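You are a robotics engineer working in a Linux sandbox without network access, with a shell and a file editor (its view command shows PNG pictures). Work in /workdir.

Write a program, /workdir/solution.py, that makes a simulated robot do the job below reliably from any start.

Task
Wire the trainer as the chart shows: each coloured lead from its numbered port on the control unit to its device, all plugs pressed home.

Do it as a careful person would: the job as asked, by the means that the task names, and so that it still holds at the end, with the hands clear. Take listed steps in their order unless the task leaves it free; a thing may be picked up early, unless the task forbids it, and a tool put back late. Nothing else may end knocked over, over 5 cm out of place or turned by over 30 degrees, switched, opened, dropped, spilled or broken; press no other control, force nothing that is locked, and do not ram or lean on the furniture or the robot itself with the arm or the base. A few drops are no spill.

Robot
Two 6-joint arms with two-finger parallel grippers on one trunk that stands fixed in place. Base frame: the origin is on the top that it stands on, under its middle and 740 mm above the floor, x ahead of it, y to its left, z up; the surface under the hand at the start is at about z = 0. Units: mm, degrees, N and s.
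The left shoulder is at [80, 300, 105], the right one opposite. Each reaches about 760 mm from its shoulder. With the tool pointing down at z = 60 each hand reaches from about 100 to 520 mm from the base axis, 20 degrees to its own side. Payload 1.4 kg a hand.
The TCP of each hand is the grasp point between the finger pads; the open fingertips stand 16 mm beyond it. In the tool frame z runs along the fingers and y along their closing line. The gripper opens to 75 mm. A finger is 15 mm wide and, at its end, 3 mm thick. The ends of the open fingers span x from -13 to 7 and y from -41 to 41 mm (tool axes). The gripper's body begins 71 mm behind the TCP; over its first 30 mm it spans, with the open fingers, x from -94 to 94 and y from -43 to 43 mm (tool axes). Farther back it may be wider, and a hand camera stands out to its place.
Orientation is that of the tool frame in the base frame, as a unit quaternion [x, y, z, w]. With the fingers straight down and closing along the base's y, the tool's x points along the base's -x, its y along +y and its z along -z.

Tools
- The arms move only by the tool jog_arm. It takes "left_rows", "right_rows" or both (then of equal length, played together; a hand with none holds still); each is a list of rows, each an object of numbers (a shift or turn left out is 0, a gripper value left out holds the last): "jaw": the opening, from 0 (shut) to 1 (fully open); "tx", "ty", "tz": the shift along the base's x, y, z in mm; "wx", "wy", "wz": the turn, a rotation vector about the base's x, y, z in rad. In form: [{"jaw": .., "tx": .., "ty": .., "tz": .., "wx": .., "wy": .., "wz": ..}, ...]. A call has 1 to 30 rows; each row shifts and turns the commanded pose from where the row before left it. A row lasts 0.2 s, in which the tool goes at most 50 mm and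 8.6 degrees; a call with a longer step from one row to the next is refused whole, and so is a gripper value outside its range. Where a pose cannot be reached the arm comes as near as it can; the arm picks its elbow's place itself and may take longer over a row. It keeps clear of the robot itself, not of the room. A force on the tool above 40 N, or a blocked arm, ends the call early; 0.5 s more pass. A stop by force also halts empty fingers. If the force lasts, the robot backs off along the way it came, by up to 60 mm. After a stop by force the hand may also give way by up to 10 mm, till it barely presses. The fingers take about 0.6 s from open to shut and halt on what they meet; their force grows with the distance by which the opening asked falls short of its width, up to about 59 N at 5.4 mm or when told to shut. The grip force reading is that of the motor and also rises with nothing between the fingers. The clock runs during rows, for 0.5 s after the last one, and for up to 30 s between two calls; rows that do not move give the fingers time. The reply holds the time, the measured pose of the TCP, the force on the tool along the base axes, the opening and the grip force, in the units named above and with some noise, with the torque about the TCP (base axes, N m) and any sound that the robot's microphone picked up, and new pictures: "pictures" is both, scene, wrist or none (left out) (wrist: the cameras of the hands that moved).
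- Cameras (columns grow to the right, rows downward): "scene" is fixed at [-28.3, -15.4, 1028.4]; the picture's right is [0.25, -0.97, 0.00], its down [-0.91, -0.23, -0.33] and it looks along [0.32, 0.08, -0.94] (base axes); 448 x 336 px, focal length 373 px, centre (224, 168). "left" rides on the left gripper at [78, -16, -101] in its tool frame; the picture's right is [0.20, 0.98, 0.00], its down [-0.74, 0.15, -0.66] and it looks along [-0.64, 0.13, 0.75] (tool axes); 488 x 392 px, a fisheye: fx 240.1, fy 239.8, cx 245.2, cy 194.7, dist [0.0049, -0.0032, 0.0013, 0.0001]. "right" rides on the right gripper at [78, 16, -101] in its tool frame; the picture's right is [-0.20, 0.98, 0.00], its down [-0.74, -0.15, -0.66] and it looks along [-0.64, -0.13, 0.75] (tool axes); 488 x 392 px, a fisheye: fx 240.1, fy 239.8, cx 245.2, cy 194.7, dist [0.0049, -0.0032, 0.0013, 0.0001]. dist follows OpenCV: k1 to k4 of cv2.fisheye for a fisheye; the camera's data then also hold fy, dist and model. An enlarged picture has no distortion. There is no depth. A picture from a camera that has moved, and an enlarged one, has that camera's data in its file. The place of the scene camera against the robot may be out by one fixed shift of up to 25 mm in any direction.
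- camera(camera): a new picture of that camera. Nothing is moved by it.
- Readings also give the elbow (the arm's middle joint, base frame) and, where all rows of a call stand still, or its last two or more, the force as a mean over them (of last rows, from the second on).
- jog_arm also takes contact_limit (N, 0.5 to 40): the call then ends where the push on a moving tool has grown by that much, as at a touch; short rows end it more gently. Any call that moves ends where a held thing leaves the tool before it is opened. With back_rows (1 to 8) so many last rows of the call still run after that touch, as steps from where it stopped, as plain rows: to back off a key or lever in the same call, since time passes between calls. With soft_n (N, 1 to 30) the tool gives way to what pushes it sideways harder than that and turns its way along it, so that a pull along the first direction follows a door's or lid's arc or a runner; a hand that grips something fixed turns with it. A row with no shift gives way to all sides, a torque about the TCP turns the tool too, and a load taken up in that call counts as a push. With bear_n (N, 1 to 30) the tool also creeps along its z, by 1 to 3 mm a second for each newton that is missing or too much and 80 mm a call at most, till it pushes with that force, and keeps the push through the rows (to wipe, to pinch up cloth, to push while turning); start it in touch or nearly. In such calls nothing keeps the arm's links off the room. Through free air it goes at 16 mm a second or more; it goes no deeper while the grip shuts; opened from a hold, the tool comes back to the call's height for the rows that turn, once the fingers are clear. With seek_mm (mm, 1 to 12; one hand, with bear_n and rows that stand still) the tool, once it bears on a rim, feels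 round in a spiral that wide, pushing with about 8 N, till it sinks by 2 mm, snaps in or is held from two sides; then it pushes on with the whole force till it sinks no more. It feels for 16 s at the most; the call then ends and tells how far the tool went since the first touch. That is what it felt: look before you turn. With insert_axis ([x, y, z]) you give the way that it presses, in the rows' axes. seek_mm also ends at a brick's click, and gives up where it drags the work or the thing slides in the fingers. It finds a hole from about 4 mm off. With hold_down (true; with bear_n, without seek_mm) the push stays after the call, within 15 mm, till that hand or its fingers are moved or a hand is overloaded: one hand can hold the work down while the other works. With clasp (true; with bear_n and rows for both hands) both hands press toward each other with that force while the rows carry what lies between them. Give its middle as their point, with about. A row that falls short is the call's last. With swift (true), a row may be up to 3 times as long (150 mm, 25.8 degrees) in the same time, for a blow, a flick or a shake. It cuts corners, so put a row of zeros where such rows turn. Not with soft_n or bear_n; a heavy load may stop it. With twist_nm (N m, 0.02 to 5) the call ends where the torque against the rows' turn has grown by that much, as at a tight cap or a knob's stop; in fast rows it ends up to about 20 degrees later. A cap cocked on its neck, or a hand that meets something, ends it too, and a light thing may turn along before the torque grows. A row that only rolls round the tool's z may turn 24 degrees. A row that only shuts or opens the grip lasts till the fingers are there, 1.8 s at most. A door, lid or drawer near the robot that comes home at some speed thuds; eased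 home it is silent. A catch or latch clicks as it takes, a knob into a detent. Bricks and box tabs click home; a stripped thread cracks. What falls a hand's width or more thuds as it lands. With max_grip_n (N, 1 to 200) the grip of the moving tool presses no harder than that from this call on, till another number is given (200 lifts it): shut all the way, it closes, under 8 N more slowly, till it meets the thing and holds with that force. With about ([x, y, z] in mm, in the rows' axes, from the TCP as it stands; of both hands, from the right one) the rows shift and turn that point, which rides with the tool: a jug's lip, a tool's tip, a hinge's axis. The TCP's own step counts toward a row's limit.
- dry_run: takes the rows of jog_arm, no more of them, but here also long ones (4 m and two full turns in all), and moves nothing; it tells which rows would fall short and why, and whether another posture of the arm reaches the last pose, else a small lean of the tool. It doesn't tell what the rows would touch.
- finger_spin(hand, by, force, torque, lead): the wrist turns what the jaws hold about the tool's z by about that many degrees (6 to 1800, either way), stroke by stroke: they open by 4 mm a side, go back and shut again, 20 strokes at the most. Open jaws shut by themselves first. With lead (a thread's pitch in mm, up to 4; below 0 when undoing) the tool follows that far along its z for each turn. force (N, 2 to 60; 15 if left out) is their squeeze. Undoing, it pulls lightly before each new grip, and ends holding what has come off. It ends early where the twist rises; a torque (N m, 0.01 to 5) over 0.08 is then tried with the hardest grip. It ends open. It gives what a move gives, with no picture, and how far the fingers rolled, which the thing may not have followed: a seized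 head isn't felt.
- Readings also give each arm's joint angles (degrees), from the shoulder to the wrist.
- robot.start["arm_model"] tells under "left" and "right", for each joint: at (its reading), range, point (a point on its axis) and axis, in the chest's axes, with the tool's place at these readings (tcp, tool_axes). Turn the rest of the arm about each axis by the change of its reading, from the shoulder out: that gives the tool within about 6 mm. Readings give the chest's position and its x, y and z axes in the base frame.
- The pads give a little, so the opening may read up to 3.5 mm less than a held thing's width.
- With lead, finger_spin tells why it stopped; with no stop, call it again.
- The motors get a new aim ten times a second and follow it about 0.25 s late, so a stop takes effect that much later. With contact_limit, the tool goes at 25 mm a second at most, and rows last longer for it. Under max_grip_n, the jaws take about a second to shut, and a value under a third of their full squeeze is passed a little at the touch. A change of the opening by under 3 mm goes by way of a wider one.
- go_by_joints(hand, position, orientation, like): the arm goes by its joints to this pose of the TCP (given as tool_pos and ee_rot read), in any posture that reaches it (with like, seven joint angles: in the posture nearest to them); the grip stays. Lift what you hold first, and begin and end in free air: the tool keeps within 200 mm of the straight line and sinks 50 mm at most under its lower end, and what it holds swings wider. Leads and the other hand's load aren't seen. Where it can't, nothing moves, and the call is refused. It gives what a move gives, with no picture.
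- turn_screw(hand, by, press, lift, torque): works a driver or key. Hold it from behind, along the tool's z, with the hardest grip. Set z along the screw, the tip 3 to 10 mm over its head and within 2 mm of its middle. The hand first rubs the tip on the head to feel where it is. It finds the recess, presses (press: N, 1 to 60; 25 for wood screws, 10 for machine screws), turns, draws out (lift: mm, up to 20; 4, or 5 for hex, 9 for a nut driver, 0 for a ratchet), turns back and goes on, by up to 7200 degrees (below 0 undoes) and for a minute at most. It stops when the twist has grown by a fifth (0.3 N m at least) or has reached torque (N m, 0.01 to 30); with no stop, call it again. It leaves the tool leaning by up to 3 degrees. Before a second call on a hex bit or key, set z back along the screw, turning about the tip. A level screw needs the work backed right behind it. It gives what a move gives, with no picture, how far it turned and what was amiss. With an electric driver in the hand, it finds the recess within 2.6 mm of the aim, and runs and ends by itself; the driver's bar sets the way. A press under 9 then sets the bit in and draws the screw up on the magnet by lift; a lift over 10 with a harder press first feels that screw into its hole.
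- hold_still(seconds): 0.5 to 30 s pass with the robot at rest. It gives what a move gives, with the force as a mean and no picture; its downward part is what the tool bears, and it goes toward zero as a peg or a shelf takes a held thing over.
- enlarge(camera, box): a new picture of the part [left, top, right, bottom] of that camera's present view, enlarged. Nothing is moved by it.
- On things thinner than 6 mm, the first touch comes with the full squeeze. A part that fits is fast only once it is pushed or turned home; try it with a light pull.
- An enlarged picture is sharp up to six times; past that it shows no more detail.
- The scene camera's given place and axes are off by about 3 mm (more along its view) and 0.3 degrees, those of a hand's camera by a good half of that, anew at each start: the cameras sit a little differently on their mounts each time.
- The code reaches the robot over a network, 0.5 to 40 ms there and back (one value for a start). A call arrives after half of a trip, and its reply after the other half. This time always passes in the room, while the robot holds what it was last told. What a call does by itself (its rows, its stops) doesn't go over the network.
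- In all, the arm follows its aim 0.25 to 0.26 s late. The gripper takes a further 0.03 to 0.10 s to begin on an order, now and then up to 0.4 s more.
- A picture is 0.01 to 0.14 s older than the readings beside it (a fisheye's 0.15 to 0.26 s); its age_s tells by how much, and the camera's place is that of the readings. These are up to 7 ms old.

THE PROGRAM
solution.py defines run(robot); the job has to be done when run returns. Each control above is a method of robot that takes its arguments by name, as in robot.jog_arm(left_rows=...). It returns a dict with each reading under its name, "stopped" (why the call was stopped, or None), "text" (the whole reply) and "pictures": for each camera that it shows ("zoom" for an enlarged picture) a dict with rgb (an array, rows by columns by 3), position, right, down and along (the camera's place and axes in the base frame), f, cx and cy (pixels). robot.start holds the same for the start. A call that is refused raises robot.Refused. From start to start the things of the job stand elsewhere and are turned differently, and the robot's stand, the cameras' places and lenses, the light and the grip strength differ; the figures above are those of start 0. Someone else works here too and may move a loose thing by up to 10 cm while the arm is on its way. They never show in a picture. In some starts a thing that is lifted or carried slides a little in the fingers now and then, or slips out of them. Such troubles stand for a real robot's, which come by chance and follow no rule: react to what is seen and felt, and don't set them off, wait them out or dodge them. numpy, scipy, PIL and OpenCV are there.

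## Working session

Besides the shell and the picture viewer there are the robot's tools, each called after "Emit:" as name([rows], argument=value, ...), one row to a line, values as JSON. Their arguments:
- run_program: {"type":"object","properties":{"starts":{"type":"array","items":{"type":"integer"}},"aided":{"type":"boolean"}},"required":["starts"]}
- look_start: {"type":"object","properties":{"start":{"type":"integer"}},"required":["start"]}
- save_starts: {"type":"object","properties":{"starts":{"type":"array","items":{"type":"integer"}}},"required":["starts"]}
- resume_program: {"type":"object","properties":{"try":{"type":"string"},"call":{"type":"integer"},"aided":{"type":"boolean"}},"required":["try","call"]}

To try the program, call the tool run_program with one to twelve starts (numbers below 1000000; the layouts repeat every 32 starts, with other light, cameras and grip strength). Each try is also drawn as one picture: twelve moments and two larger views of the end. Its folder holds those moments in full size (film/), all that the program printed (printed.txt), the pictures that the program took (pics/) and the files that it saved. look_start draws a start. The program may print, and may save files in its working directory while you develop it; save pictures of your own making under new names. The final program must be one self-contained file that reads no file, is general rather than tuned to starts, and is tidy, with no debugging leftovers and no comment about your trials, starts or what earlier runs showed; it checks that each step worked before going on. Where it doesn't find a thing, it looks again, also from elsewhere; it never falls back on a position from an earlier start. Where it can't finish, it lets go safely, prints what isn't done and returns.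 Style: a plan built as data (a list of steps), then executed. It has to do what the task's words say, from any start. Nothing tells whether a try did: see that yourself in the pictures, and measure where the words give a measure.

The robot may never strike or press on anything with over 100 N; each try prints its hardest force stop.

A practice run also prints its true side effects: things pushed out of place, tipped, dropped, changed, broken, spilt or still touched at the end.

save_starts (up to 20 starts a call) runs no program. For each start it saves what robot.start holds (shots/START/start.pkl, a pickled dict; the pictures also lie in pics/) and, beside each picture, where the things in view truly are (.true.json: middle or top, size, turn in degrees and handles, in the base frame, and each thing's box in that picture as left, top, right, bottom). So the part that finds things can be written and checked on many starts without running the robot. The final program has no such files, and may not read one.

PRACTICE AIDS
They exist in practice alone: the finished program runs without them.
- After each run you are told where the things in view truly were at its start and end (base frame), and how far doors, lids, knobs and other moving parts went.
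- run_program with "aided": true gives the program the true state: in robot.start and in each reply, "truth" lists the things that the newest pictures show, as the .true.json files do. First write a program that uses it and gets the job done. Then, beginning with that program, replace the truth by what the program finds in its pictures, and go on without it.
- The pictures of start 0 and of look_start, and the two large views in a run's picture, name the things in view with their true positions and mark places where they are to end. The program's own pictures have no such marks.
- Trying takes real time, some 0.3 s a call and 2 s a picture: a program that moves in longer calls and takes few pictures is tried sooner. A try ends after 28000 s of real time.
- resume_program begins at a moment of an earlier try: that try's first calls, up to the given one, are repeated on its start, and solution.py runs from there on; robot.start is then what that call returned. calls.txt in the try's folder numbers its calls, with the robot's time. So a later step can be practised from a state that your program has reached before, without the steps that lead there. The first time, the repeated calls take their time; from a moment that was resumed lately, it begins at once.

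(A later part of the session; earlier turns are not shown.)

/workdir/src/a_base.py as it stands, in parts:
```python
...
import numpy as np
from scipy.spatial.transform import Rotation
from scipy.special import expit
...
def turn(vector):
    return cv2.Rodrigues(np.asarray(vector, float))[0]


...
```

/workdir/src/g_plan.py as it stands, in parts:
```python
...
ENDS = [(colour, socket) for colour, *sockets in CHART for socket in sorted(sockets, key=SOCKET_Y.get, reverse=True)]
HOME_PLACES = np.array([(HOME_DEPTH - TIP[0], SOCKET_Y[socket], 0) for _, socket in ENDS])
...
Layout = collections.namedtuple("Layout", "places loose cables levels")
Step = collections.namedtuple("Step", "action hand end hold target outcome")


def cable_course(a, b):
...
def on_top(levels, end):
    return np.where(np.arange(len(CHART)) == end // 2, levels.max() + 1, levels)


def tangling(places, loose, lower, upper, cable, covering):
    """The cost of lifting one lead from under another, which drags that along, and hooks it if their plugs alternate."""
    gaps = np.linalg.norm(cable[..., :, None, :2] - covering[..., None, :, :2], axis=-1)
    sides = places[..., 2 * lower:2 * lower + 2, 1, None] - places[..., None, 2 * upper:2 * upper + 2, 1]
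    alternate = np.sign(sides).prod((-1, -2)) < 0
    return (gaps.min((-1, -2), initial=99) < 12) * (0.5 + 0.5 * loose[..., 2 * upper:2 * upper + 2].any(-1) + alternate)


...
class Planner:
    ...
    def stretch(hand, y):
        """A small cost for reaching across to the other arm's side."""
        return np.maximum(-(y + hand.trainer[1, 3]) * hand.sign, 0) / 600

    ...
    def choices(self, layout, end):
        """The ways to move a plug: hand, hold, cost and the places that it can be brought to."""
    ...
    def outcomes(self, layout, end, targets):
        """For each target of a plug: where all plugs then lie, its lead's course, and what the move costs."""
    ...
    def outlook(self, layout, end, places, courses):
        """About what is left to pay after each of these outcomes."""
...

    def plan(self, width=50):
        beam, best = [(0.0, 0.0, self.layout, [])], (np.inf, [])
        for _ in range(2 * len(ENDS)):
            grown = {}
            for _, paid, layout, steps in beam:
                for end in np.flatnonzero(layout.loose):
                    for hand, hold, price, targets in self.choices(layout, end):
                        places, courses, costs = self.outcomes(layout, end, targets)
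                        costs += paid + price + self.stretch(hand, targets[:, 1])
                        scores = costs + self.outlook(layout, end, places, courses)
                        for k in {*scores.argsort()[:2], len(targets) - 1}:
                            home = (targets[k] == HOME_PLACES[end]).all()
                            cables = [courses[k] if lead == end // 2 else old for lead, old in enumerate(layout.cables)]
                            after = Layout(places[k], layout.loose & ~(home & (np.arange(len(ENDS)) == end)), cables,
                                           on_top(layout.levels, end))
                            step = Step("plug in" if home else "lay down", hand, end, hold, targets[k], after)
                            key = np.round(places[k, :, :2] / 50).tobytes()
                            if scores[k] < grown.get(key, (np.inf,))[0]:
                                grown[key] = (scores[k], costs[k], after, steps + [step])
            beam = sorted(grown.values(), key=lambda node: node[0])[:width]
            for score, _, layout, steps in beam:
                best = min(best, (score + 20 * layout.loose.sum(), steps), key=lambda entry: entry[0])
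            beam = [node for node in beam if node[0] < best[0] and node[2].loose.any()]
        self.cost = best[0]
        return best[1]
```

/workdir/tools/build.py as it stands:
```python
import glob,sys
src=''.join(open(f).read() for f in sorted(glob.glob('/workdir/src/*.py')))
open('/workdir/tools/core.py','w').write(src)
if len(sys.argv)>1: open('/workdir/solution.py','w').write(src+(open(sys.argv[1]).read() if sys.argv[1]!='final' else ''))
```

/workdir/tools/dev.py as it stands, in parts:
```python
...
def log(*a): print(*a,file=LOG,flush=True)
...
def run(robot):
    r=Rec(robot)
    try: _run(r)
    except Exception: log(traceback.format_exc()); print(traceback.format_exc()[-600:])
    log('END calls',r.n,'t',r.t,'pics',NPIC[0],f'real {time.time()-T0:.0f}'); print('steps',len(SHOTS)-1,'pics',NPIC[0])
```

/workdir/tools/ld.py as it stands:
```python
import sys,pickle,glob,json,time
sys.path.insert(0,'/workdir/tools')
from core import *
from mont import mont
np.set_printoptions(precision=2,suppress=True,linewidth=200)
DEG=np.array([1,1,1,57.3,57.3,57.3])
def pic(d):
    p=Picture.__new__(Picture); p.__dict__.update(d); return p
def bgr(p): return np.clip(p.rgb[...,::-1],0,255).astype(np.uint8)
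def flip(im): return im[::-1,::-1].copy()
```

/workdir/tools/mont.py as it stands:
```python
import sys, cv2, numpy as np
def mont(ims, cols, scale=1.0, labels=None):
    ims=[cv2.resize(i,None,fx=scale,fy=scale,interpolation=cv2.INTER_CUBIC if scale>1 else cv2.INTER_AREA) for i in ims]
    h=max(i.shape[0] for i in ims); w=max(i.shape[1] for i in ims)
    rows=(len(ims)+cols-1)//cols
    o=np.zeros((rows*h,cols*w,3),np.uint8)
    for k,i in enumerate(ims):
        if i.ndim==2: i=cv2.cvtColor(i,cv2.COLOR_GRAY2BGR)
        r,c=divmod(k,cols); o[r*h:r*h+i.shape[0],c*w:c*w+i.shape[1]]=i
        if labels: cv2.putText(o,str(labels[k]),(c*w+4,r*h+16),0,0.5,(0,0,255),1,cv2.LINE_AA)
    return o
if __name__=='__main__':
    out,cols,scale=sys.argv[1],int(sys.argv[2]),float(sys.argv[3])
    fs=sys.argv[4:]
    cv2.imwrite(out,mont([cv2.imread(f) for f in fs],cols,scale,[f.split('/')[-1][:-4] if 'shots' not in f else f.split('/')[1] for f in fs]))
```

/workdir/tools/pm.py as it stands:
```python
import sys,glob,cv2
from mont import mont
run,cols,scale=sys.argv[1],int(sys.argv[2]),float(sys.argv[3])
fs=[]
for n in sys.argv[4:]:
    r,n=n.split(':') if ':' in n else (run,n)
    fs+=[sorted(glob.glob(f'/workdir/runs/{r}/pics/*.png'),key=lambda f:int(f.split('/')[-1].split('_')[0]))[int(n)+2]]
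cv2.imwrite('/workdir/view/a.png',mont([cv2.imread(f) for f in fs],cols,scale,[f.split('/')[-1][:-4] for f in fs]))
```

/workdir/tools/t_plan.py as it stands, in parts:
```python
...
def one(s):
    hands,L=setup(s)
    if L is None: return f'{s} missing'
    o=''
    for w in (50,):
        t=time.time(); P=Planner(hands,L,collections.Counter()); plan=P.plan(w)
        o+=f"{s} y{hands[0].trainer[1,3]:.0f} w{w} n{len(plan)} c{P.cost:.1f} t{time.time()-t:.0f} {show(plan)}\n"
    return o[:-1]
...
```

```bash
cd /workdir && python3 - <<'E'
s=open('src/g_plan.py').read()
i=s.index("    def plan(self")
s=s[:i]+'''    def grow(self, node):
        """The most promising drafts that are one move longer."""
        layout = node.layout
        for end in np.flatnonzero(layout.loose):
            for hand, hold, price, targets in self.choices(layout, end):
                places, courses, costs = self.outcomes(layout, end, targets)
                costs += node.paid + price + self.stretch(hand, targets[:, 1])
                scores = costs + self.outlook(layout, end, places, courses)
                for k in {*scores.argsort()[:2], len(targets) - 1}:
                    home = (targets[k] == HOME_PLACES[end]).all()
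                    cables = [courses[k] if lead == end // 2 else old for lead, old in enumerate(layout.cables)]
                    loose = layout.loose & ~(home & (np.arange(len(ENDS)) == end))
                    after = Layout(places[k], loose, cables, on_top(layout.levels, end))
                    step = Step("plug in" if home else "lay down", hand, end, hold, targets[k], after)
                    yield Draft(scores[k], costs[k], after, node.steps + [step])

    @staticmethod
    def best_of(drafts, count):
        """The best drafts that differ from each other, with no more than three that took the same plugs in turn."""
        chosen, kinds = {}, collections.Counter()
        for draft in sorted(drafts, key=lambda draft: draft.score):
            key = np.round(draft.layout.places[:, :2] / 50).astype(int).tobytes()
            kind = draft.layout.loose.tobytes(), draft.steps[-1].action == "lay down" and draft.steps[-1].end
            if key not in chosen and kinds[kind] < 3 and len(chosen) < count:
                chosen[key] = draft
                kinds[kind] += 1
        return list(chosen.values())

    def plan(self, width=12):
        """Each round plugs in one more plug, after up to three moves that only lay plugs elsewhere."""
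        beam = [Draft(0.0, 0.0, self.layout, [])]
        while True:
            drafts, further = beam, []
            for _ in range(4):
                grown = [longer for draft in drafts for longer in self.grow(draft)]
                further = self.best_of(further + [d for d in grown if d.steps[-1].action == "plug in"], width)
                limit = further[0].score + 2.5 if further else np.inf
                drafts = self.best_of([d for d in grown if d.steps[-1].action == "lay down" and d.score < limit], width)
            if not further:
                self.cost = beam[0].score
                return beam[0].steps
            beam = further
'''
s=s.replace('''Step = collections.namedtuple("Step", "action hand end hold target outcome")
''','''Step = collections.namedtuple("Step", "action hand end hold target outcome")
Draft = collections.namedtuple("Draft", "score paid layout steps")
''').replace("def grow(self, node):","def grow(self, draft):").replace("layout = node.layout","layout = draft.layout").replace("node.paid","draft.paid").replace("node.steps + [step]","draft.steps + [step]")
open('src/g_plan.py','w').write(s)
E
sed -i 's/for w in (50,)/for w in (12,)/' tools/t_plan.py; python3 tools/build.py tools/dev.py && cd tools && export OMP_NUM_THREADS=1 && python3 - <<'E'
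import cProfile,pstats,t_plan
cProfile.run('print(t_plan.one(0))','/tmp/p'); pstats.Stats('/tmp/p').sort_stats('cumtime').print_stats('core',14)
E
```

```text
0 y40 w12 n11 c20.1 t20 L:br(-70,-60) L:b3 L:r1 R:bVA L:gCO L:g4 R:rMO R:yl(-70,0) L:yl(-70,120) R:y2 L:yBE
Wed Dec 23 12:06:17 2026    /tmp/p

         10213354 function calls (10213346 primitive calls) in 20.650 seconds

   Ordered by: cumulative time
   List reduced from 280 to 122 due to restriction <'core'>
   List reduced from 122 to 14 due to restriction <14>

   ncalls  tottime  percall  cumtime  percall filename:lineno(function)
        1    0.023    0.023   20.474   20.474 /workdir/tools/core.py:1122(plan)
     7281    0.162    0.000   20.409    0.003 /workdir/tools/core.py:1094(grow)
     2417    0.247    0.000   15.632    0.006 /workdir/tools/core.py:1078(outlook)
     1267    0.007    0.000    7.778    0.006 /workdir/tools/core.py:745(can_take)
     1201    0.017    0.000    7.609    0.006 /workdir/tools/core.py:738(can_reach)
     7814    3.067    0.000    7.290    0.001 /workdir/tools/core.py:993(tangling)
     8266    0.031    0.000    7.240    0.001 /workdir/tools/core.py:1089(<genexpr>)
     1201    0.009    0.000    7.218    0.006 /workdir/tools/core.py:556(joints_for)
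    14138    0.691    0.000    6.728    0.000 /workdir/tools/core.py:1018(moves_needed)
     1203    0.334    0.000    6.377    0.005 /workdir/tools/core.py:313(solve)
  1445634    0.439    0.000    5.307    0.000 /workdir/tools/core.py:1022(<genexpr>)
    17722    1.176    0.000    4.602    0.000 /workdir/tools/core.py:302(forward)
     3941    0.161    0.000    3.610    0.001 /workdir/tools/core.py:1026(choices)
    14119    0.085    0.000    1.757    0.000 /workdir/tools/core.py:57(step_between)
```

```bash
cd /workdir && python3 - <<'E'
s=open('src/g_plan.py').read()
s=s.replace('''    gaps = np.linalg.norm(cable[..., :, None, :2] - covering[..., None, :, :2], axis=-1)
''','''    gaps = cdist(cable[:, :2], covering[..., :2].reshape(-1, 2)).min(0, initial=99).reshape(covering.shape[:-1])
''').replace("(gaps.min((-1, -2), initial=99) < 12)","(gaps.min(-1, initial=99) < 12)")
open('src/g_plan.py','w').write(s)
s=open('src/a_base.py').read()
s=s.replace("from scipy.spatial.transform","from scipy.spatial.distance import cdist\nfrom scipy.spatial.transform")
open('src/a_base.py','w').write(s)
E
python3 tools/build.py tools/dev.py && cd tools && export OMP_NUM_THREADS=1 && timeout 550 python3 t_plan.py 0 1 2 3 4 5 6 7 8 9 10 11 12 13 14 15
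```

```text
0 y40 w12 n11 c20.1 t9 L:br(-70,-60) L:b3 L:r1 R:bVA L:gCO L:g4 R:rMO R:yl(-70,0) L:yl(-70,120) R:y2 L:yBE
1 y-56 w12 n13 c19.3 t9 L:r1 R:rMO R:g4 L:gCO L:br(-70,120) R:yl(-140,60) R:y2 L:yBE L:bl(-105,300) L:bl(-70,210) R:br(-70,-120) R:b3 R:bVA
2 y38 w12 n10 c18.7 t10 L:r1 R:g4 L:gCO L:br(-70,0) L:b3 R:bVA L:yl(-70,120) R:y2 L:yBE R:rMO
3 y56 w12 n16 c23.2 t8 L:bl(-140,300) R:g4 L:r1 L:gCO R:yl(-70,-150) L:br(-105,210)(-42, 0, 0) L:br(-140,-60) L:b3 R:bVA L:yl(-70,-120) R:yr(-105,-300) R:rMO R:yr(-70,-210) L:yl(-70,120) L:y2 L:yBE
4 y-9 w12 n11 c16.4 t10 R:yl(-105,30) R:y2 R:g4 R:br(-105,-120) R:b3 R:bVA L:yBE L:gCO R:rr(-70,-120) L:r1 R:rMO
5 y-98 w12 n10 c15.2 t10 R:rMO R:r1 R:gCO R:g4 R:br(-140,-60) R:b3 R:yl(-140,60) R:y2 R:bVA L:yBE
6 y83 w12 n11 c16.5 t8 L:rl(-140,180) L:r1 L:g4 L:gCO L:rMO L:br(-140,-60) L:b3 R:yl(-140,60) L:y2 L:yBE R:bVA
7 y-23 w12 n13 c21.6 t9 L:rr(-140,30) L:r1 R:g4 L:gCO L:br(-70,120) R:yl(-70,0) R:y2 L:yBE R:rMO L:bl(-70,210) R:br(-70,-120) L:b3 R:bVA
8 y-106 w12 n12 c20.5 t8 R:r1 R:rMO R:gl(-70,120) R:yr(-105,-300) R:yl(-140,60) R:y2 L:yBE R:g4 R:br(-70,-30) R:b3 R:bVA L:gCO
9 y108 w12 n10 c16.4 t11 L:gCO L:g4 L:r1 L:rMO L:br(-140,-60) L:b3 L:yl(-105,90) L:y2 L:yBE R:bVA
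10 y-9 w12 n11 c17.0 t10 L:r1 R:g4 L:rr(-105,30) L:gCO L:br(-140,-60) L:b3 R:bVA R:yl(-70,120) R:y2 L:yBE R:rMO
11 y-16 w12 n12 c18.6 t10 R:g4 L:r1 R:rMO L:gCO L:br(-70,0) L:b3 R:yl(-105,-90) R:yr(-105,-240) R:yl(-140,60) R:y2 L:yBE R:bVA
12 y-17 w12 n13 c19.5 t10 R:yr(-105,-240) L:r1 R:rMO R:yl(-175,30) R:y2 L:yBE L:gCO R:g4 L:br(-70,90) L:bl(-70,210) R:br(-70,-120) L:b3 R:bVA
13 y-18 w12 n11 c17.9 t14 R:rMO R:r1 L:gl(-140,90)(-42, 35, 0) R:g4 L:gCO L:br(-70,0) L:b3 R:yl(-140,60) R:y2 L:yBE R:bVA
14 y-26 w12 n10 c18.3 t10 L:r1 L:gCO R:g4 L:br(-140,-60) L:b3 R:bVA R:rMO R:yl(-70,120) R:y2 L:yBE
15 y-90 w12 n14 c33.6 t8 R:g4 R:gCO L:br(-70,0) R:br(-140,-60) R:b3 R:bVA R:rMO R:r1 R:yr(-140,-300) R:yl(-70,-210)(-42, 35, 0) R:yl(-70,-120) R:y2 R:yl(-140,180) L:yBE
```

Emit:
run_program(starts=[0,3,4,5])

```text
start 0: the program ran to its end; ended at 1 s after 1 calls; force stops 0; side effects: none; picture: runs/031_start0/film.png
truly, at the start (base frame, mm): red patch lead middle [268.0, 76.0, 5.0]; red plug middle [379.0, 145.0, 8.0], turned -76.0 degrees; red plug middle [385.0, 65.0, 8.0], turned -76.0 degrees; yellow patch lead middle [293.0, -268.0, 3.0]; yellow plug middle [386.0, -184.0, 8.0], turned -67.0 degrees; yellow plug middle [417.0, -258.0, 8.0], turned -66.0 degrees; blue patch lead middle [253.0, 217.0, 3.0]; blue plug middle [365.0, 271.0, 8.0], turned -83.0 degrees; blue plug middle [376.0, 192.0, 8.0], turned -83.0 degrees; green patch lead middle [265.0, -31.0, 4.0]; green plug middle [384.0, -62.0, 8.0], turned -123.0 degrees; green plug middle [343.0, -131.0, 8.0], turned -126.0 degrees; yellow block middle [405.0, -465.0, 13.0], turned -69.0 degrees; red block middle [305.0, -475.0, 13.0], turned -99.0 degrees; upper arm link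 middle [392.0, -627.0, 162.0], turned to 0.0 degrees (shut 0.0, open 90.0); arm turret middle [392.0, -627.0, 61.0], turned to -0.0 degrees (shut -30.0, open 90.0)
truly, at the end (base frame, mm): red patch lead middle [268.0, 76.0, 5.0]; red plug middle [379.0, 145.0, 8.0], turned -76.0 degrees; red plug middle [385.0, 65.0, 8.0], turned -76.0 degrees; yellow patch lead middle [293.0, -268.0, 3.0]; yellow plug middle [386.0, -184.0, 8.0], turned -67.0 degrees; yellow plug middle [417.0, -258.0, 8.0], turned -66.0 degrees; blue patch lead middle [253.0, 217.0, 3.0]; blue plug middle [365.0, 271.0, 8.0], turned -83.0 degrees; blue plug middle [376.0, 192.0, 8.0], turned -83.0 degrees; green patch lead middle [265.0, -31.0, 4.0]; green plug middle [384.0, -62.0, 8.0], turned -123.0 degrees; green plug middle [343.0, -131.0, 8.0], turned -126.0 degrees; yellow block middle [405.0, -465.0, 13.0], turned -69.0 degrees; red block middle [305.0, -475.0, 13.0], turned -99.0 degrees; upper arm link middle [392.0, -627.0, 162.0], turned to 0.0 degrees (shut 0.0, open 90.0); arm turret middle [392.0, -627.0, 61.0], turned to -0.0 degrees (shut -30.0, open 90.0)
truly, parts that move: upper arm link turns from 0 (shut) to 90 (open) degrees: 0 at the start, 0 to 0 on the way, 0 at the end; arm turret turns from -30 (shut) to 90 (open) degrees: -0 at the start, -0 to -0 on the way, -0 at the end
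da>
    wrap(Worker,'set_jaws',lambda s,r,o:log('    jaws',s.robot.n,o,s.opening,ps(s.tool())))
                                                                                ~~~~~~^^
  File "solution.py", line 555, in tool
    return inverse(shifted(self.trainer, errors[:6])) @ self.forward(joints + self.offsets(joints, errors))[0]
                   ~~~~~~~^^^^^^^^^^^^^^^^^^^^^^^^^^
  File "solution.py", line 55, in shifted
    return frame(turn(step[3:]) @ pose[:3, :3], pose[:3, 3] + step[:3])
                                  ~~~~^^^^^^^^
TypeError: 'NoneType' object is not subscriptable

steps -1 pics 0

start 3: the program ran to its end; ended at 2 s after 1 calls; force stops 0; side effects: none; picture: runs/031_start3/film.png
truly, at the start (base frame, mm): red patch lead middle [291.0, 166.0, 3.0]; red plug middle [415.0, 177.0, 8.0], turned -104.0 degrees; red plug middle [396.0, 99.0, 8.0], turned -104.0 degrees; yellow patch lead middle [254.0, -187.0, 3.0]; yellow plug middle [378.0, -175.0, 8.0], turned -103.0 degrees; yellow plug middle [359.0, -253.0, 8.0], turned -103.0 degrees; blue patch lead middle [194.0, 353.0, 3.0]; blue plug middle [318.0, 353.0, 8.0], turned -108.0 degrees; blue plug middle [293.0, 277.0, 8.0], turned -108.0 degrees; green patch lead middle [249.0, -30.0, 3.0]; green plug middle [361.0, 24.0, 8.0], turned -83.0 degrees; green plug middle [371.0, -56.0, 8.0], turned -83.0 degrees; yellow block middle [405.0, -465.0, 13.0], turned -69.0 degrees; red block middle [305.0, -475.0, 13.0], turned -99.0 degrees; wiring chart middle [625.0, 39.0, 188.0], turned -90.0 degrees; upper arm link middle [392.0, -627.0, 162.0], turned to 0.0 degrees (shut 0.0, open 90.0)
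truly, at the end (base frame, mm): red patch lead middle [291.0, 166.0, 3.0]; red plug middle [415.0, 177.0, 8.0], turned -104.0 degrees; red plug middle [396.0, 99.0, 8.0], turned -104.0 degrees; yellow patch lead middle [254.0, -187.0, 3.0]; yellow plug middle [378.0, -175.0, 8.0], turned -103.0 degrees; yellow plug middle [359.0, -253.0, 8.0], turned -103.0 degrees; blue patch lead middle [194.0, 353.0, 3.0]; blue plug middle [318.0, 353.0, 8.0], turned -108.0 degrees; blue plug middle [293.0, 277.0, 8.0], turned -108.0 degrees; green patch lead middle [249.0, -30.0, 3.0]; green plug middle [361.0, 24.0, 8.0], turned -83.0 degrees; green plug middle [371.0, -56.0, 8.0], turned -83.0 degrees; yellow block middle [405.0, -465.0, 13.0], turned -69.0 degrees; red block middle [305.0, -475.0, 13.0], turned -99.0 degrees; wiring chart middle [625.0, 39.0, 188.0], turned -90.0 degrees; upper arm link middle [392.0, -627.0, 162.0], turned to 0.0 degrees (shut 0.0, open 90.0)
truly, parts that move: upper arm link turns from 0 (shut) to 90 (open) degrees: 0 at the start, 0 to 0 on the way, 0 at the end
da>
    wrap(Worker,'set_jaws',lambda s,r,o:log('    jaws',s.robot.n,o,s.opening,ps(s.tool())))
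                                                                                ~~~~~~^^
  File "solution.py", line 555, in tool
    return inverse(shifted(self.trainer, errors[:6])) @ self.forward(joints + self.offsets(joints, errors))[0]
                   ~~~~~~~^^^^^^^^^^^^^^^^^^^^^^^^^^
  File "solution.py", line 55, in shifted
    return frame(turn(step[3:]) @ pose[:3, :3], pose[:3, 3] + step[:3])
                                  ~~~~^^^^^^^^
TypeError: 'NoneType' object is not subscriptable

steps -1 pics 0

start 4: the program ran to its end; ended at 2 s after 1 calls; force stops 0; side effects: none; picture: runs/031_start4/film.png
truly, at the start (base frame, mm): red patch lead middle [287.0, 88.0, 3.0]; red plug middle [401.0, 139.0, 8.0], turned -84.0 degrees; red plug middle [409.0, 59.0, 8.0], turned -84.0 degrees; yellow patch lead middle [265.0, -207.0, 4.0]; yellow plug middle [382.0, -248.0, 8.0], turned -128.0 degrees; yellow plug middle [333.0, -311.0, 8.0], turned -128.0 degrees; blue patch lead middle [182.0, 138.0, 4.0]; blue plug middle [302.0, 170.0, 8.0], turned -93.0 degrees; blue plug middle [299.0, 92.0, 8.0], turned -96.0 degrees; green patch lead middle [216.0, -133.0, 4.0]; green plug middle [304.0, -45.0, 8.0], turned -64.0 degrees; green plug middle [339.0, -116.0, 8.0], turned -64.0 degrees; yellow block middle [405.0, -515.0, 13.0], turned -69.0 degrees; red block middle [305.0, -525.0, 13.0], turned -99.0 degrees; wiring chart middle [632.0, -5.0, 188.0], turned -90.0 degrees; upper arm link middle [392.0, -677.0, 162.0], turned to 0.0 degrees (shut 0.0, open 90.0)
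truly, at the end (base frame, mm): red patch lead middle [287.0, 88.0, 3.0]; red plug middle [401.0, 139.0, 8.0], turned -84.0 degrees; red plug middle [409.0, 59.0, 8.0], turned -84.0 degrees; yellow patch lead middle [265.0, -207.0, 4.0]; yellow plug middle [382.0, -248.0, 8.0], turned -128.0 degrees; yellow plug middle [333.0, -311.0, 8.0], turned -128.0 degrees; blue patch lead middle [182.0, 138.0, 4.0]; blue plug middle [302.0, 170.0, 8.0], turned -93.0 degrees; blue plug middle [299.0, 92.0, 8.0], turned -96.0 degrees; green patch lead middle [216.0, -133.0, 4.0]; green plug middle [304.0, -45.0, 8.0], turned -64.0 degrees; green plug middle [339.0, -116.0, 8.0], turned -64.0 degrees; yellow block middle [405.0, -515.0, 13.0], turned -69.0 degrees; red block middle [305.0, -525.0, 13.0], turned -99.0 degrees; wiring chart middle [632.0, -5.0, 188.0], turned -90.0 degrees; upper arm link middle [392.0, -677.0, 162.0], turned to 0.0 degrees (shut 0.0, open 90.0)
truly, parts that move: upper arm link turns from 0 (shut) to 90 (open) degrees: 0 at the start, 0 to 0 on the way, 0 at the end
da>
    wrap(Worker,'set_jaws',lambda s,r,o:log('    jaws',s.robot.n,o,s.opening,ps(s.tool())))
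                                                                                ~~~~~~^^
  File "solution.py", line 555, in tool
    return inverse(shifted(self.trainer, errors[:6])) @ self.forward(joints + self.offsets(joints, errors))[0]
                   ~~~~~~~^^^^^^^^^^^^^^^^^^^^^^^^^^
  File "solution.py", line 55, in shifted
    return frame(turn(step[3:]) @ pose[:3, :3], pose[:3, 3] + step[:3])
                                  ~~~~^^^^^^^^
TypeError: 'NoneType' object is not subscriptable

steps -1 pics 0

start 5: the program ran to its end; ended at 1 s after 1 calls; force stops 0; side effects: none; picture: runs/031_start5/film.png
truly, at the start (base frame, mm): red patch lead middle [268.0, 11.0, 3.0]; red plug middle [392.0, 27.0, 8.0], turned -100.0 degrees; red plug middle [376.0, -51.0, 8.0], turned -103.0 degrees; yellow patch lead middle [274.0, -290.0, 4.0]; yellow plug middle [388.0, -334.0, 8.0], turned -127.0 degrees; yellow plug middle [338.0, -397.0, 8.0], turned -131.0 degrees; blue patch lead middle [225.0, 94.0, 4.0]; blue plug middle [347.0, 153.0, 8.0], turned -73.0 degrees; blue plug middle [336.0, 68.0, 8.0], turned -76.0 degrees; green patch lead middle [306.0, -223.0, 4.0]; green plug middle [404.0, -149.0, 8.0], turned -71.0 degrees; green plug middle [433.0, -224.0, 8.0], turned -73.0 degrees; wiring chart middle [680.0, -82.0, 188.0], turned -88.0 degrees; yellow block middle [455.0, -615.0, 13.0], turned -69.0 degrees; red block middle [355.0, -625.0, 13.0], turned -99.0 degrees
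truly, at the end (base frame, mm): red patch lead middle [268.0, 11.0, 3.0]; red plug middle [392.0, 27.0, 8.0], turned -100.0 degrees; red plug middle [376.0, -51.0, 8.0], turned -103.0 degrees; yellow patch lead middle [274.0, -290.0, 4.0]; yellow plug middle [388.0, -334.0, 8.0], turned -127.0 degrees; yellow plug middle [338.0, -397.0, 8.0], turned -131.0 degrees; blue patch lead middle [225.0, 94.0, 4.0]; blue plug middle [347.0, 153.0, 8.0], turned -73.0 degrees; blue plug middle [336.0, 68.0, 8.0], turned -76.0 degrees; green patch lead middle [306.0, -223.0, 4.0]; green plug middle [404.0, -149.0, 8.0], turned -71.0 degrees; green plug middle [433.0, -224.0, 8.0], turned -73.0 degrees; wiring chart middle [680.0, -82.0, 188.0], turned -88.0 degrees; yellow block middle [455.0, -615.0, 13.0], turned -69.0 degrees; red block middle [355.0, -625.0, 13.0], turned -99.0 degrees
da>
    wrap(Worker,'set_jaws',lambda s,r,o:log('    jaws',s.robot.n,o,s.opening,ps(s.tool())))
                                                                                ~~~~~~^^
  File "solution.py", line 555, in tool
    return inverse(shifted(self.trainer, errors[:6])) @ self.forward(joints + self.offsets(joints, errors))[0]
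                   ~~~~~~~^^^^^^^^^^^^^^^^^^^^^^^^^^
  File "solution.py", line 55, in shifted
    return frame(turn(step[3:]) @ pose[:3, :3], pose[:3, 3] + step[:3])
                                  ~~~~^^^^^^^^
TypeError: 'NoneType' object is not subscriptable

steps -1 pics 0
```

```bash
cd /workdir && cat > tools/sl.sh <<'E'
#!/bin/bash
# short log: sl.sh RUNDIR
grep -v '^    out\|^    jaws\|^    held\|^    grasp\|^  survey\|centre\|snap\|^PLAN\|^    depth' /workdir/runs/$1/log.txt | sed 's/ call / c/; s/ t [0-9]* real.*//' | cut -c1-170 | awk '/^STEP/{printf "%s%s %s %s p%s",(NR>1?" | ":""),$2,$3,$4,$6;next}{printf "\n%s\n",$0}' | grep -v '^$'
grep '^    depth' /workdir/runs/$1/log.txt | awk '{printf "%s:%s ",$4,$6}' | cut -c1-300; echo
E
chmod +x tools/sl.sh; for s in 0 3 4 5; do echo "== $s"; tools/sl.sh 031_start$s; done
```

```text
== 0
Traceback (most recent clast):
  File "solution.py", line 1440, in run
    try: _run(r)
         ~~~~^^^
  File "solution.py", line 1348, in run
    bench.find_trainer()
    ~~~~~~~~~~~~~~~~~~^^
  File "solution.py", line 1161, in find_trainer
    hand.view_from(viewpoint)
    ~~~~~~~~~~~~~~^^^^^^^^^^^
  File "solution.py", line 760, in view_from
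    self.set_jaws(WORK_OPENING)
    ~~~~~~~~~~~~~^^^^^^^^^^^^^^
  File "solution.py", line 1403, in g
    r=f(self,*a,**k); after(self,r,*a,**k); return r
                      ~~~~~^^^^^^^^^^^^^^^
  File "solution.py", line 1407, in <lambda>
    wrap(Worker,'set_jaws',lambda s,r,o:log('    jaws',s.robot.n,o,s.opening,ps(s.tool())))
                                                                                ~~~~~~^^
  File "solution.py", line 555, in tool
    return inverse(shifted(self.trainer, errors[:6])) @ self.forward(joints + self.offsets(joints, errors))[0]
                   ~~~~~~~^^^^^^^^^^^^^^^^^^^^^^^^^^
  File "solution.py", line 55, in shifted
    return frame(turn(step[3:]) @ pose[:3, :3], pose[:3, 3] + step[:3])
                                  ~~~~^^^^^^^^
TypeError: 'NoneType' object is not subscriptable
END calls 1 t 1.3 pics 0 real 1

== 3
Traceback (most recent clast):
  File "solution.py", line 1440, in run
    try: _run(r)
         ~~~~^^^
  File "solution.py", line 1348, in run
    bench.find_trainer()
    ~~~~~~~~~~~~~~~~~~^^
  File "solution.py", line 1161, in find_trainer
    hand.view_from(viewpoint)
    ~~~~~~~~~~~~~~^^^^^^^^^^^
  File "solution.py", line 760, in view_from
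    self.set_jaws(WORK_OPENING)
    ~~~~~~~~~~~~~^^^^^^^^^^^^^^
  File "solution.py", line 1403, in g
    r=f(self,*a,**k); after(self,r,*a,**k); return r
                      ~~~~~^^^^^^^^^^^^^^^
  File "solution.py", line 1407, in <lambda>
    wrap(Worker,'set_jaws',lambda s,r,o:log('    jaws',s.robot.n,o,s.opening,ps(s.tool())))
                                                                                ~~~~~~^^
  File "solution.py", line 555, in tool
    return inverse(shifted(self.trainer, errors[:6])) @ self.forward(joints + self.offsets(joints, errors))[0]
                   ~~~~~~~^^^^^^^^^^^^^^^^^^^^^^^^^^
  File "solution.py", line 55, in shifted
    return frame(turn(step[3:]) @ pose[:3, :3], pose[:3, 3] + step[:3])
                                  ~~~~^^^^^^^^
TypeError: 'NoneType' object is not subscriptable
END calls 1 t 1.5 pics 0 real 1

== 4
Traceback (most recent clast):
  File "solution.py", line 1440, in run
    try: _run(r)
         ~~~~^^^
  File "solution.py", line 1348, in run
    bench.find_trainer()
    ~~~~~~~~~~~~~~~~~~^^
  File "solution.py", line 1161, in find_trainer
    hand.view_from(viewpoint)
    ~~~~~~~~~~~~~~^^^^^^^^^^^
  File "solution.py", line 760, in view_from
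    self.set_jaws(WORK_OPENING)
    ~~~~~~~~~~~~~^^^^^^^^^^^^^^
  File "solution.py", line 1403, in g
    r=f(self,*a,**k); after(self,r,*a,**k); return r
                      ~~~~~^^^^^^^^^^^^^^^
  File "solution.py", line 1407, in <lambda>
    wrap(Worker,'set_jaws',lambda s,r,o:log('    jaws',s.robot.n,o,s.opening,ps(s.tool())))
                                                                                ~~~~~~^^
  File "solution.py", line 555, in tool
    return inverse(shifted(self.trainer, errors[:6])) @ self.forward(joints + self.offsets(joints, errors))[0]
                   ~~~~~~~^^^^^^^^^^^^^^^^^^^^^^^^^^
  File "solution.py", line 55, in shifted
    return frame(turn(step[3:]) @ pose[:3, :3], pose[:3, 3] + step[:3])
                                  ~~~~^^^^^^^^
TypeError: 'NoneType' object is not subscriptable
END calls 1 t 1.5 pics 0 real 1

== 5
Traceback (most recent clast):
  File "solution.py", line 1440, in run
    try: _run(r)
         ~~~~^^^
  File "solution.py", line 1348, in run
    bench.find_trainer()
    ~~~~~~~~~~~~~~~~~~^^
  File "solution.py", line 1161, in find_trainer
    hand.view_from(viewpoint)
    ~~~~~~~~~~~~~~^^^^^^^^^^^
  File "solution.py", line 760, in view_from
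    self.set_jaws(WORK_OPENING)
    ~~~~~~~~~~~~~^^^^^^^^^^^^^^
  File "solution.py", line 1403, in g
    r=f(self,*a,**k); after(self,r,*a,**k); return r
                      ~~~~~^^^^^^^^^^^^^^^
  File "solution.py", line 1407, in <lambda>
    wrap(Worker,'set_jaws',lambda s,r,o:log('    jaws',s.robot.n,o,s.opening,ps(s.tool())))
                                                                                ~~~~~~^^
  File "solution.py", line 555, in tool
    return inverse(shifted(self.trainer, errors[:6])) @ self.forward(joints + self.offsets(joints, errors))[0]
                   ~~~~~~~^^^^^^^^^^^^^^^^^^^^^^^^^^
  File "solution.py", line 55, in shifted
    return frame(turn(step[3:]) @ pose[:3, :3], pose[:3, 3] + step[:3])
                                  ~~~~^^^^^^^^
TypeError: 'NoneType' object is not subscriptable
END calls 1 t 1.3 pics 0 real 1
```

```bash
cd /workdir && sed -i "s/lambda s,r,o:log('    jaws'/lambda s,r,o:s.trainer is None or log('    jaws'/; s/print(traceback.format_exc()\[-600:\])/print(traceback.format_exc()[-100:])/" tools/dev.py && python3 tools/build.py tools/dev.py; python3 -m pyflakes solution.py 2>/dev/null | head
```

```text
(no output)
```

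Emit:
run_program(starts=[0,3])

```text
start 0: the program ran to its end; ended at 939 s after 911 calls; force stops 0; side effects: none; picture: runs/032_start0/film.png
truly, at the start (base frame, mm): red patch lead middle [268.0, 76.0, 5.0]; red plug middle [379.0, 145.0, 8.0], turned -76.0 degrees; red plug middle [385.0, 65.0, 8.0], turned -76.0 degrees; yellow patch lead middle [293.0, -268.0, 3.0]; yellow plug middle [386.0, -184.0, 8.0], turned -67.0 degrees; yellow plug middle [417.0, -258.0, 8.0], turned -66.0 degrees; blue patch lead middle [253.0, 217.0, 3.0]; blue plug middle [365.0, 271.0, 8.0], turned -83.0 degrees; blue plug middle [376.0, 192.0, 8.0], turned -83.0 degrees; green patch lead middle [265.0, -31.0, 4.0]; green plug middle [384.0, -62.0, 8.0], turned -123.0 degrees; green plug middle [343.0, -131.0, 8.0], turned -126.0 degrees; yellow block middle [405.0, -465.0, 13.0], turned -69.0 degrees; red block middle [305.0, -475.0, 13.0], turned -99.0 degrees; upper arm link middle [392.0, -627.0, 162.0], turned to 0.0 degrees (shut 0.0, open 90.0); arm turret middle [392.0, -627.0, 61.0], turned to -0.0 degrees (shut -30.0, open 90.0)
truly, at the end (base frame, mm): red patch lead middle [301.0, 84.0, 11.0]; red plug middle [430.0, 114.0, 34.0], turned -90.0 degrees; red plug middle [404.0, 64.0, 8.0], turned -76.0 degrees; yellow patch lead middle [246.0, 48.0, 6.0]; yellow plug middle [339.0, 195.0, 8.0], turned -61.0 degrees; yellow plug middle [333.0, -111.0, 8.0], turned -135.0 degrees; blue patch lead middle [331.0, -93.0, 19.0]; blue plug middle [428.0, 21.0, 34.0], turned -88.0 degrees; blue plug middle [429.0, -234.0, 34.0], turned -93.0 degrees; green patch lead middle [238.0, 29.0, 5.0]; green plug middle [340.0, 17.0, 9.0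], turned -92.0 degrees; green plug middle [321.0, -81.0, 8.0], turned -134.0 degrees; red block middle [305.0, -475.0, 13.0], turned -99.0 degrees; yellow block middle [405.0, -465.0, 13.0], turned -69.0 degrees; forearm link middle [393.0, -628.0, 267.0], turned to -0.0 degrees (shut 0.0, open 90.0); upper arm link middle [392.0, -627.0, 162.0], turned to 0.0 degrees (shut 0.0, open 90.0)
truly, parts that move: upper arm link turns from 0 (shut) to 90 (open) degrees: 0 at the start, 0 to 0 on the way, 0 at the end; arm turret turns from -30 (shut) to 90 (open) degrees: -0 at the start, -0 to -0 on the way, -0 at the end; forearm link turns from 0 (shut) to 90 (open) degrees: -0 at the start, -0 to -0 on the way, -0 at the end; suction wrist turns from 0 (shut) to 120 (open) degrees: 0 at the start, 0 to 0 on the way, 0 at the end
Trying anew: the hand does not get over the blue plug.
Trying anew: the lead is caught and holds the hand back.
Trying anew: another lead lies in the way of the yellow plug.
Stopped: dev limit
Not done: red lead in socket MOTOR, yellow lead in socket BEAM, yellow lead in socket 2, green lead in socket COLOUR, green lead in socket 4
steps 22 pics 475

start 3: the program ran to its end; ended at 692 s after 737 calls; force stops 0; side effects: none; picture: runs/032_start3/film.png
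truly, at the start (base frame, mm): red patch lead middle [291.0, 166.0, 3.0]; red plug middle [415.0, 177.0, 8.0], turned -104.0 degrees; red plug middle [396.0, 99.0, 8.0], turned -104.0 degrees; yellow patch lead middle [254.0, -187.0, 3.0]; yellow plug middle [378.0, -175.0, 8.0], turned -103.0 degrees; yellow plug middle [359.0, -253.0, 8.0], turned -103.0 degrees; blue patch lead middle [194.0, 353.0, 3.0]; blue plug middle [318.0, 353.0, 8.0], turned -108.0 degrees; blue plug middle [293.0, 277.0, 8.0], turned -108.0 degrees; green patch lead middle [249.0, -30.0, 3.0]; green plug middle [361.0, 24.0, 8.0], turned -83.0 degrees; green plug middle [371.0, -56.0, 8.0], turned -83.0 degrees; yellow block middle [405.0, -465.0, 13.0], turned -69.0 degrees; red block middle [305.0, -475.0, 13.0], turned -99.0 degrees; wiring chart middle [625.0, 39.0, 188.0], turned -90.0 degrees; upper arm link middle [392.0, -627.0, 162.0], turned to 0.0 degrees (shut 0.0, open 90.0)
truly, at the end (base frame, mm): red patch lead middle [329.0, -8.0, 15.0]; red plug middle [430.0, 114.0, 34.0], turned -90.0 degrees; red plug middle [430.0, -130.0, 34.0], turned -91.0 degrees; yellow patch lead middle [332.0, 195.0, 16.0]; yellow plug middle [430.0, 325.0, 34.0], turned -90.0 degrees; yellow plug middle [430.0, 68.0, 34.0], turned -90.0 degrees; blue patch lead middle [331.0, -105.0, 16.0]; blue plug middle [430.0, 22.0, 34.0], turned -90.0 degrees; blue plug middle [430.0, -235.0, 34.0], turned -90.0 degrees; green patch lead middle [329.0, 99.0, 15.0]; green plug middle [430.0, 220.0, 34.0], turned -90.0 degrees; green plug middle [430.0, -24.0, 34.0], turned -90.0 degrees; red block middle [305.0, -475.0, 13.0], turned -99.0 degrees; yellow block middle [405.0, -465.0, 13.0],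 turned -69.0 degrees; forearm link middle [393.0, -628.0, 267.0], turned to -0.0 degrees (shut 0.0, open 90.0); upper arm link middle [392.0, -627.0, 162.0], turned to 0.0 degrees (shut 0.0, open 90.0)
truly, parts that move: upper arm link turns from 0 (shut) to 90 (open) degrees: 0 at the start, 0 to 0 on the way, 0 at the end; arm turret turns from -30 (shut) to 90 (open) degrees: -0 at the start, -0 to -0 on the way, -0 at the end; forearm link turns from 0 (shut) to 90 (open) degrees: -0 at the start, -0 to -0 on the way, -0 at the end; suction wrist turns from 0 (shut) to 120 (open) degrees: 0 at the start, 0 to 0 on the way, 0 at the end
All leads are wired as the chart shows.
steps 12 pics 395
```

```bash
cd /workdir; for s in 0 3; do echo "== $s"; tools/sl.sh 032_start$s | tail -40; done
```

```text
== 0
  trainer 9 left True (451.5,23.8,0.0|-1) F553/0.91
  trainer 19 right True (449.4,56.7,0.0|-3) F494/0.98
 | 1 L:r1 c36 p27 | 2 L:br(-140,-90,0) c91 p60 | 3 L:b3 c133 p81
   SHORT 195 far as the arm can: row 1 (row 1: joint 4 at its end (1 is at the shoulder); short by 24.0 mm and 4.0 degrees) [262.6, 293.7, 232.9] [262.0, -292.4, 232.8]
 | 4 R:bVA c196 p117
  TROUBLE 201 the hand does not get over the blue plug
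   SHORT 202 far as the arm can: row 7 (row 7: joint 4 at its end (1 is at the shoulder); short by 19.0 mm and 5.0 degrees) [282.5, 343.8, 294.3] [300.8, -59.1, 46.9]
   SHORT 212 far as the arm can: row 2 (row 2: joint 4 at its end (1 is at the shoulder); short by 34.0 mm and 6.0 degrees) [266.8, 306.2, 247.0] [257.4, -289.1, 229.0]
 | 5 R:bVA c213 p128
   SHORT 276  far as the arm can: row 6 (row 6: joint 4 at its end (1 is at the shoulder); short by 9.0 mm and 2.0 degrees) [286.8, 355.2, 311.2] [402.1, -233.0, 103.8]
   SHORT 286 far as the arm can: row 1 (row 1: joint 4 at its end (1 is at the shoulder); short by 25.0 mm and 4.0 degrees) [261.6, 290.8, 232.7] [261.9, -293.9, 232.8]
 | 6 L:gl(-140,30,0) c287 p167
  TROUBLE 312 the lead is caught and holds the hand back
   SHORT 314 far as the arm can: row 9 (row 9: joint 4 at its end (1 is at the shoulder); short by 21.0 mm and 5.0 degrees) [258.8, 288.4, 225.2] [280.4, -325.5, 272.7]
   SHORT 325 far as the arm can: row 2 (row 2: joint 4 at its end (1 is at the shoulder); short by 34.0 mm and 6.0 degrees) [267.5, 305.0, 248.5] [261.4, -291.0, 233.2]
 | 7 R:gl(-105,-30,0) c326 p185
   SHORT 354  far as the arm can: row 6 (row 6: joint 4 at its end (1 is at the shoulder); short by 9.0 mm and 2.0 degrees) [287.2, 358.3, 312.6] [302.1, 23.4, 71.5]
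   SHORT 366 far as the arm can: row 2 (row 2: joint 4 at its end (1 is at the shoulder); short by 13.0 mm and 2.0 degrees) [270.3, 316.6, 263.6] [258.3, -289.0, 224.2]
 | 8 R:yr(-105,-300,0)(-42, 35, pc367
   SHORT 392 far as the arm can: row 6 (row 6: joint 4 at its end (1 is at the shoulder); short by 31.0 mm and 7.0 degrees) [290.7, 368.9, 330.0] [272.9, -251.1, 75.3]
   SHORT 404 far as the arm can: row 2 (row 2: joint 4 at its end (1 is at the shoulder); short by 23.0 mm and 4.0 degrees) [270.4, 310.8, 257.1] [255.6, -288.5, 227.5]
 | 9 R:yl(-70,-90,0) c405 p220
   SHORT 436 far as the arm can: row 6 (row 6: joint 4 at its end (1 is at the shoulder); short by 21.0 mm and 5.0 degrees) [288.4, 364.1, 319.9] [343.5, -37.0, 72.5]
   SHORT 448 far as the arm can: row 2 (row 2: joint 4 at its end (1 is at the shoulder); short by 23.0 mm and 4.0 degrees) [269.0, 311.6, 256.1] [255.6, -290.5, 225.4]
 | 10 R:yr(-70,-180,0) c449 p240
   SHORT 477 far as the arm can: row 6 (row 6: joint 4 at its end (1 is at the shoulder); short by 10.0 mm and 2.0 degrees) [286.4, 355.0, 311.7] [345.0, -130.4, 74.0]
 | 11 L:yl(-70,120,0) c489 p259 | 12 L:yr(-105,90,0) c533 p281
    IN THE WAY 539
  TROUBLE 539 another lead lies in the way of the yellow plug
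 | 13 L:yl(-105,150,0) c550 p294 | 14 L:yl(-105,150,0) c590 p315 | 15 L:yl(-105,150,0) c626 p333 | 16 L:yl(-105,150,0) c662 p351 | 17 L:yl(-105,150,0) c697 p368 | 18 L:yl(-105,150,0) c733 p386 | 19 L:yl(-105,150,0) c769 p404 | 20 L:yl(-105,150,0) c804 p421 | 21 L:yl(-105,150,0) c840 p439 | 22 L:yl(-105,150,0) c876 p457
END calls 911 t 936.7 pics 475 real 1468

== 3
   SHORT 104 far as the arm can: row 1 (row 1: joint 4 at its end (1 is at the shoulder); short by 13.0 mm and 2.0 degrees) [260.0, 288.2, 227.6] [264.5, -299.2, 240.6]
 | 2 L:g4 c105 p66
   SHORT 156  far as the arm can: row 5 (row 5: joint 4 at its end (1 is at the shoulder); short by 9.0 mm and 2.0 degrees) [259.7, 287.6, 226.3] [296.4, -376.1, 337.0]
   SHORT 167 far as the arm can: row 1 (row 1: joint 4 at its end (1 is at the shoulder); short by 13.0 mm and 2.0 degrees) [266.0, 298.3, 240.8] [262.2, -290.6, 231.7]
 | 3 R:rMO c168 p103
   SHORT 224 far as the arm can: row 5 (row 5: joint 4 at its end (1 is at the shoulder); short by 10.0 mm and 2.0 degrees) [296.0, 376.3, 336.0] [398.8, -126.4, 96.7]
   SHORT 235 far as the arm can: row 1 (row 1: joint 4 at its end (1 is at the shoulder); short by 23.0 mm and 4.0 degrees) [261.3, 290.5, 231.3] [265.4, -293.0, 233.5]
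 | 4 L:r1 c236 p140
   SHORT 287 far as the arm can: row 6 (row 6: joint 4 at its end (1 is at the shoulder); short by 21.0 mm and 5.0 degrees) [261.9, 289.4, 227.9] [290.7, -363.3, 319.3]
   SHORT 296 far as the arm can: row 2 (row 2: joint 4 at its end (1 is at the shoulder); short by 34.0 mm and 6.0 degrees) [262.0, 289.4, 228.3] [268.9, -305.0, 248.4]
 | 5 L:br(-70,0,0) c297 p174
   SHORT 328 far as the arm can: row 6 (row 6: joint 4 at its end (1 is at the shoulder); short by 31.0 mm and 7.0 degrees) [260.7, 287.8, 228.2] [292.2, -369.4, 328.3]
   SHORT 339 far as the arm can: row 2 (row 2: joint 4 at its end (1 is at the shoulder); short by 34.0 mm and 6.0 degrees) [260.8, 287.9, 228.6] [267.2, -306.0, 248.4]
 | 6 L:br(-140,-60,0) c340 p194
   SHORT 372 far as the arm can: row 6 (row 6: joint 4 at its end (1 is at the shoulder); short by 30.0 mm and 7.0 degrees) [261.2, 289.6, 230.3] [292.6, -368.3, 328.6]
   SHORT 383 far as the arm can: row 1 (row 1: joint 4 at its end (1 is at the shoulder); short by 23.0 mm and 4.0 degrees) [264.6, 294.1, 236.9] [262.9, -291.0, 231.8]
 | 7 R:yl(-140,-150,0) c384 p215
   SHORT 412  far as the arm can: row 5 (row 5: joint 4 at its end (1 is at the shoulder); short by 9.0 mm and 2.0 degrees) [294.0, 372.6, 336.9] [274.9, -102.3, 72.0]
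 | 8 L:b3 c423 p233 | 9 L:yl(-105,60,0) c478 p263
   SHORT 520 far as the arm can: row 1 (row 1: joint 4 at its end (1 is at the shoulder); short by 12.0 mm and 2.0 degrees) [266.2, 301.4, 244.6] [262.2, -288.9, 233.1]
 | 10 R:y2 c521 p284
   SHORT 580 far as the arm can: row 6 (row 6: joint 4 at its end (1 is at the shoulder); short by 19.0 mm and 5.0 degrees) [289.5, 361.7, 318.3] [394.6, 71.7, 90.1]
   SHORT 591 far as the arm can: row 1 (row 1: joint 4 at its end (1 is at the shoulder); short by 12.0 mm and 2.0 degrees) [262.0, 290.9, 231.2] [267.2, -299.7, 241.3]
 | 11 L:yBE c592 p323
    LOOK FAILED 621 left F11/0.92 (-40.8,279.0,44.5|180)
    LOOK FAILED 625 left F7/0.88 (-36.0,280.0,45.4|-179)
    LOOK FAILED 629 left F13/1.00 (-41.3,280.2,43.9|-178)
    LOOK FAILED 633 left F18/1.00 (-42.7,280.0,44.3|-179)
    LOOK FAILED 637 left F7/0.88 (-34.9,280.6,45.7|-180)
    LOOK FAILED 640 left F7/1.00 (-29.6,280.6,44.6|-180)
   SHORT 647 far as the arm can: row 6 (row 6: joint 4 at its end (1 is at the shoulder); short by 20.0 mm and 5.0 degrees) [257.8, 291.5, 227.0] [291.9, -364.0, 319.0]
   SHORT 656 far as the arm can: row 1 (row 1: joint 4 at its end (1 is at the shoulder); short by 12.0 mm and 2.0 degrees) [264.1, 300.0, 240.7] [262.5, -290.9, 232.0]
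 | 12 R:bVA c657 p353
   SHORT 707  far as the arm can: row 5 (row 5: joint 4 at its end (1 is at the shoulder); short by 9.0 mm and 2.0 degrees) [294.2, 373.7, 336.2] [402.2, -234.0, 96.2]
   SHORT 710 far as the arm can: row 1 (row 1: joint 4 at its end (1 is at the shoulder); short by 12.0 mm and 2.0 degrees) [261.5, 291.0, 232.3] [265.8, -297.6, 240.8]
   SHORT 718 far as the arm can: row 7 (row 7: joint 4 at its end (1 is at the shoulder); short by 10.0 mm and 0.0 degrees) [416.8, 47.8, 143.0] [324.8, -462.8, 451.1]
   SHORT 734  far as the arm can: row 6 (row 6: joint 4 at its end (1 is at the shoulder); short by 9.0 mm and 2.0 degrees) [288.1, 355.3, 309.4] [406.9, -187.5, 132.9]
END calls 737 t 691.5 pics 395 real 1096
BEAM:10.3 COLOUR:10.3 1:10.7 2:10.5 3:10.3 4:10.7 MOTOR:10.2 VALVE:10.1 
```

```bash
cd /workdir; awk '/^STEP 4 /,/^STEP 5 /' runs/032_start0/log.txt | grep 'out\|survey' | cut -c1-150 | head -3;  awk '/^STEP 6 /,/^STEP 7 /' runs/032_start0/log.txt | grep -v SHORT | cut -c1-150 | head -7; python3 - <<'E'
import cv2
im=cv2.imread('/workdir/runs/032_start0/steps.png'); h=294
cv2.imwrite('/workdir/view/b.png',im[h:5*h])
E
cd tools; python3 pm.py 032_start3 3 0.8 331 332 333 334 335 336
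```

```text
    out 201 r blue (-122.3,-109.8,6.3|-27) -> (-125.1,-111.2,8.3|153) 0.92
  survey 210 rr(-52.3,20.0,6.4|22) yl(-57.6,-229.2,6.8|23) yr(-27.4,-303.0,7.1|24) gl(-60.1,-107.6,7.5|-33) gr(-101.1,-175.0,6.6|-36) br(-122.3,-109.8
STEP 6 L:gl(-140,30,0) call 287 pic 167 t 291 real 473
    out 292 l green (-60.1,-107.6,7.5|-33) -> (-59.3,-107.5,7.5|-36) 0.94
    grasp 293 pic 172 (-69.6,-99.9,21.2|144)
    jaws 297 0 13.7 (-68.4,-101.3,20.1|143)
    held 303 tip [ -58.1 -109.7   37.3] ypr [-36.5  -0.   -0.2] in hand [-1.  -0.1 16. ] 0.3 sh 0.87 w 13.7 F248/0.93
    jaws 310 28.0 27.8 (-66.1,-101.8,24.1|143)
  TROUBLE 312 the lead is caught and holds the hand back
```

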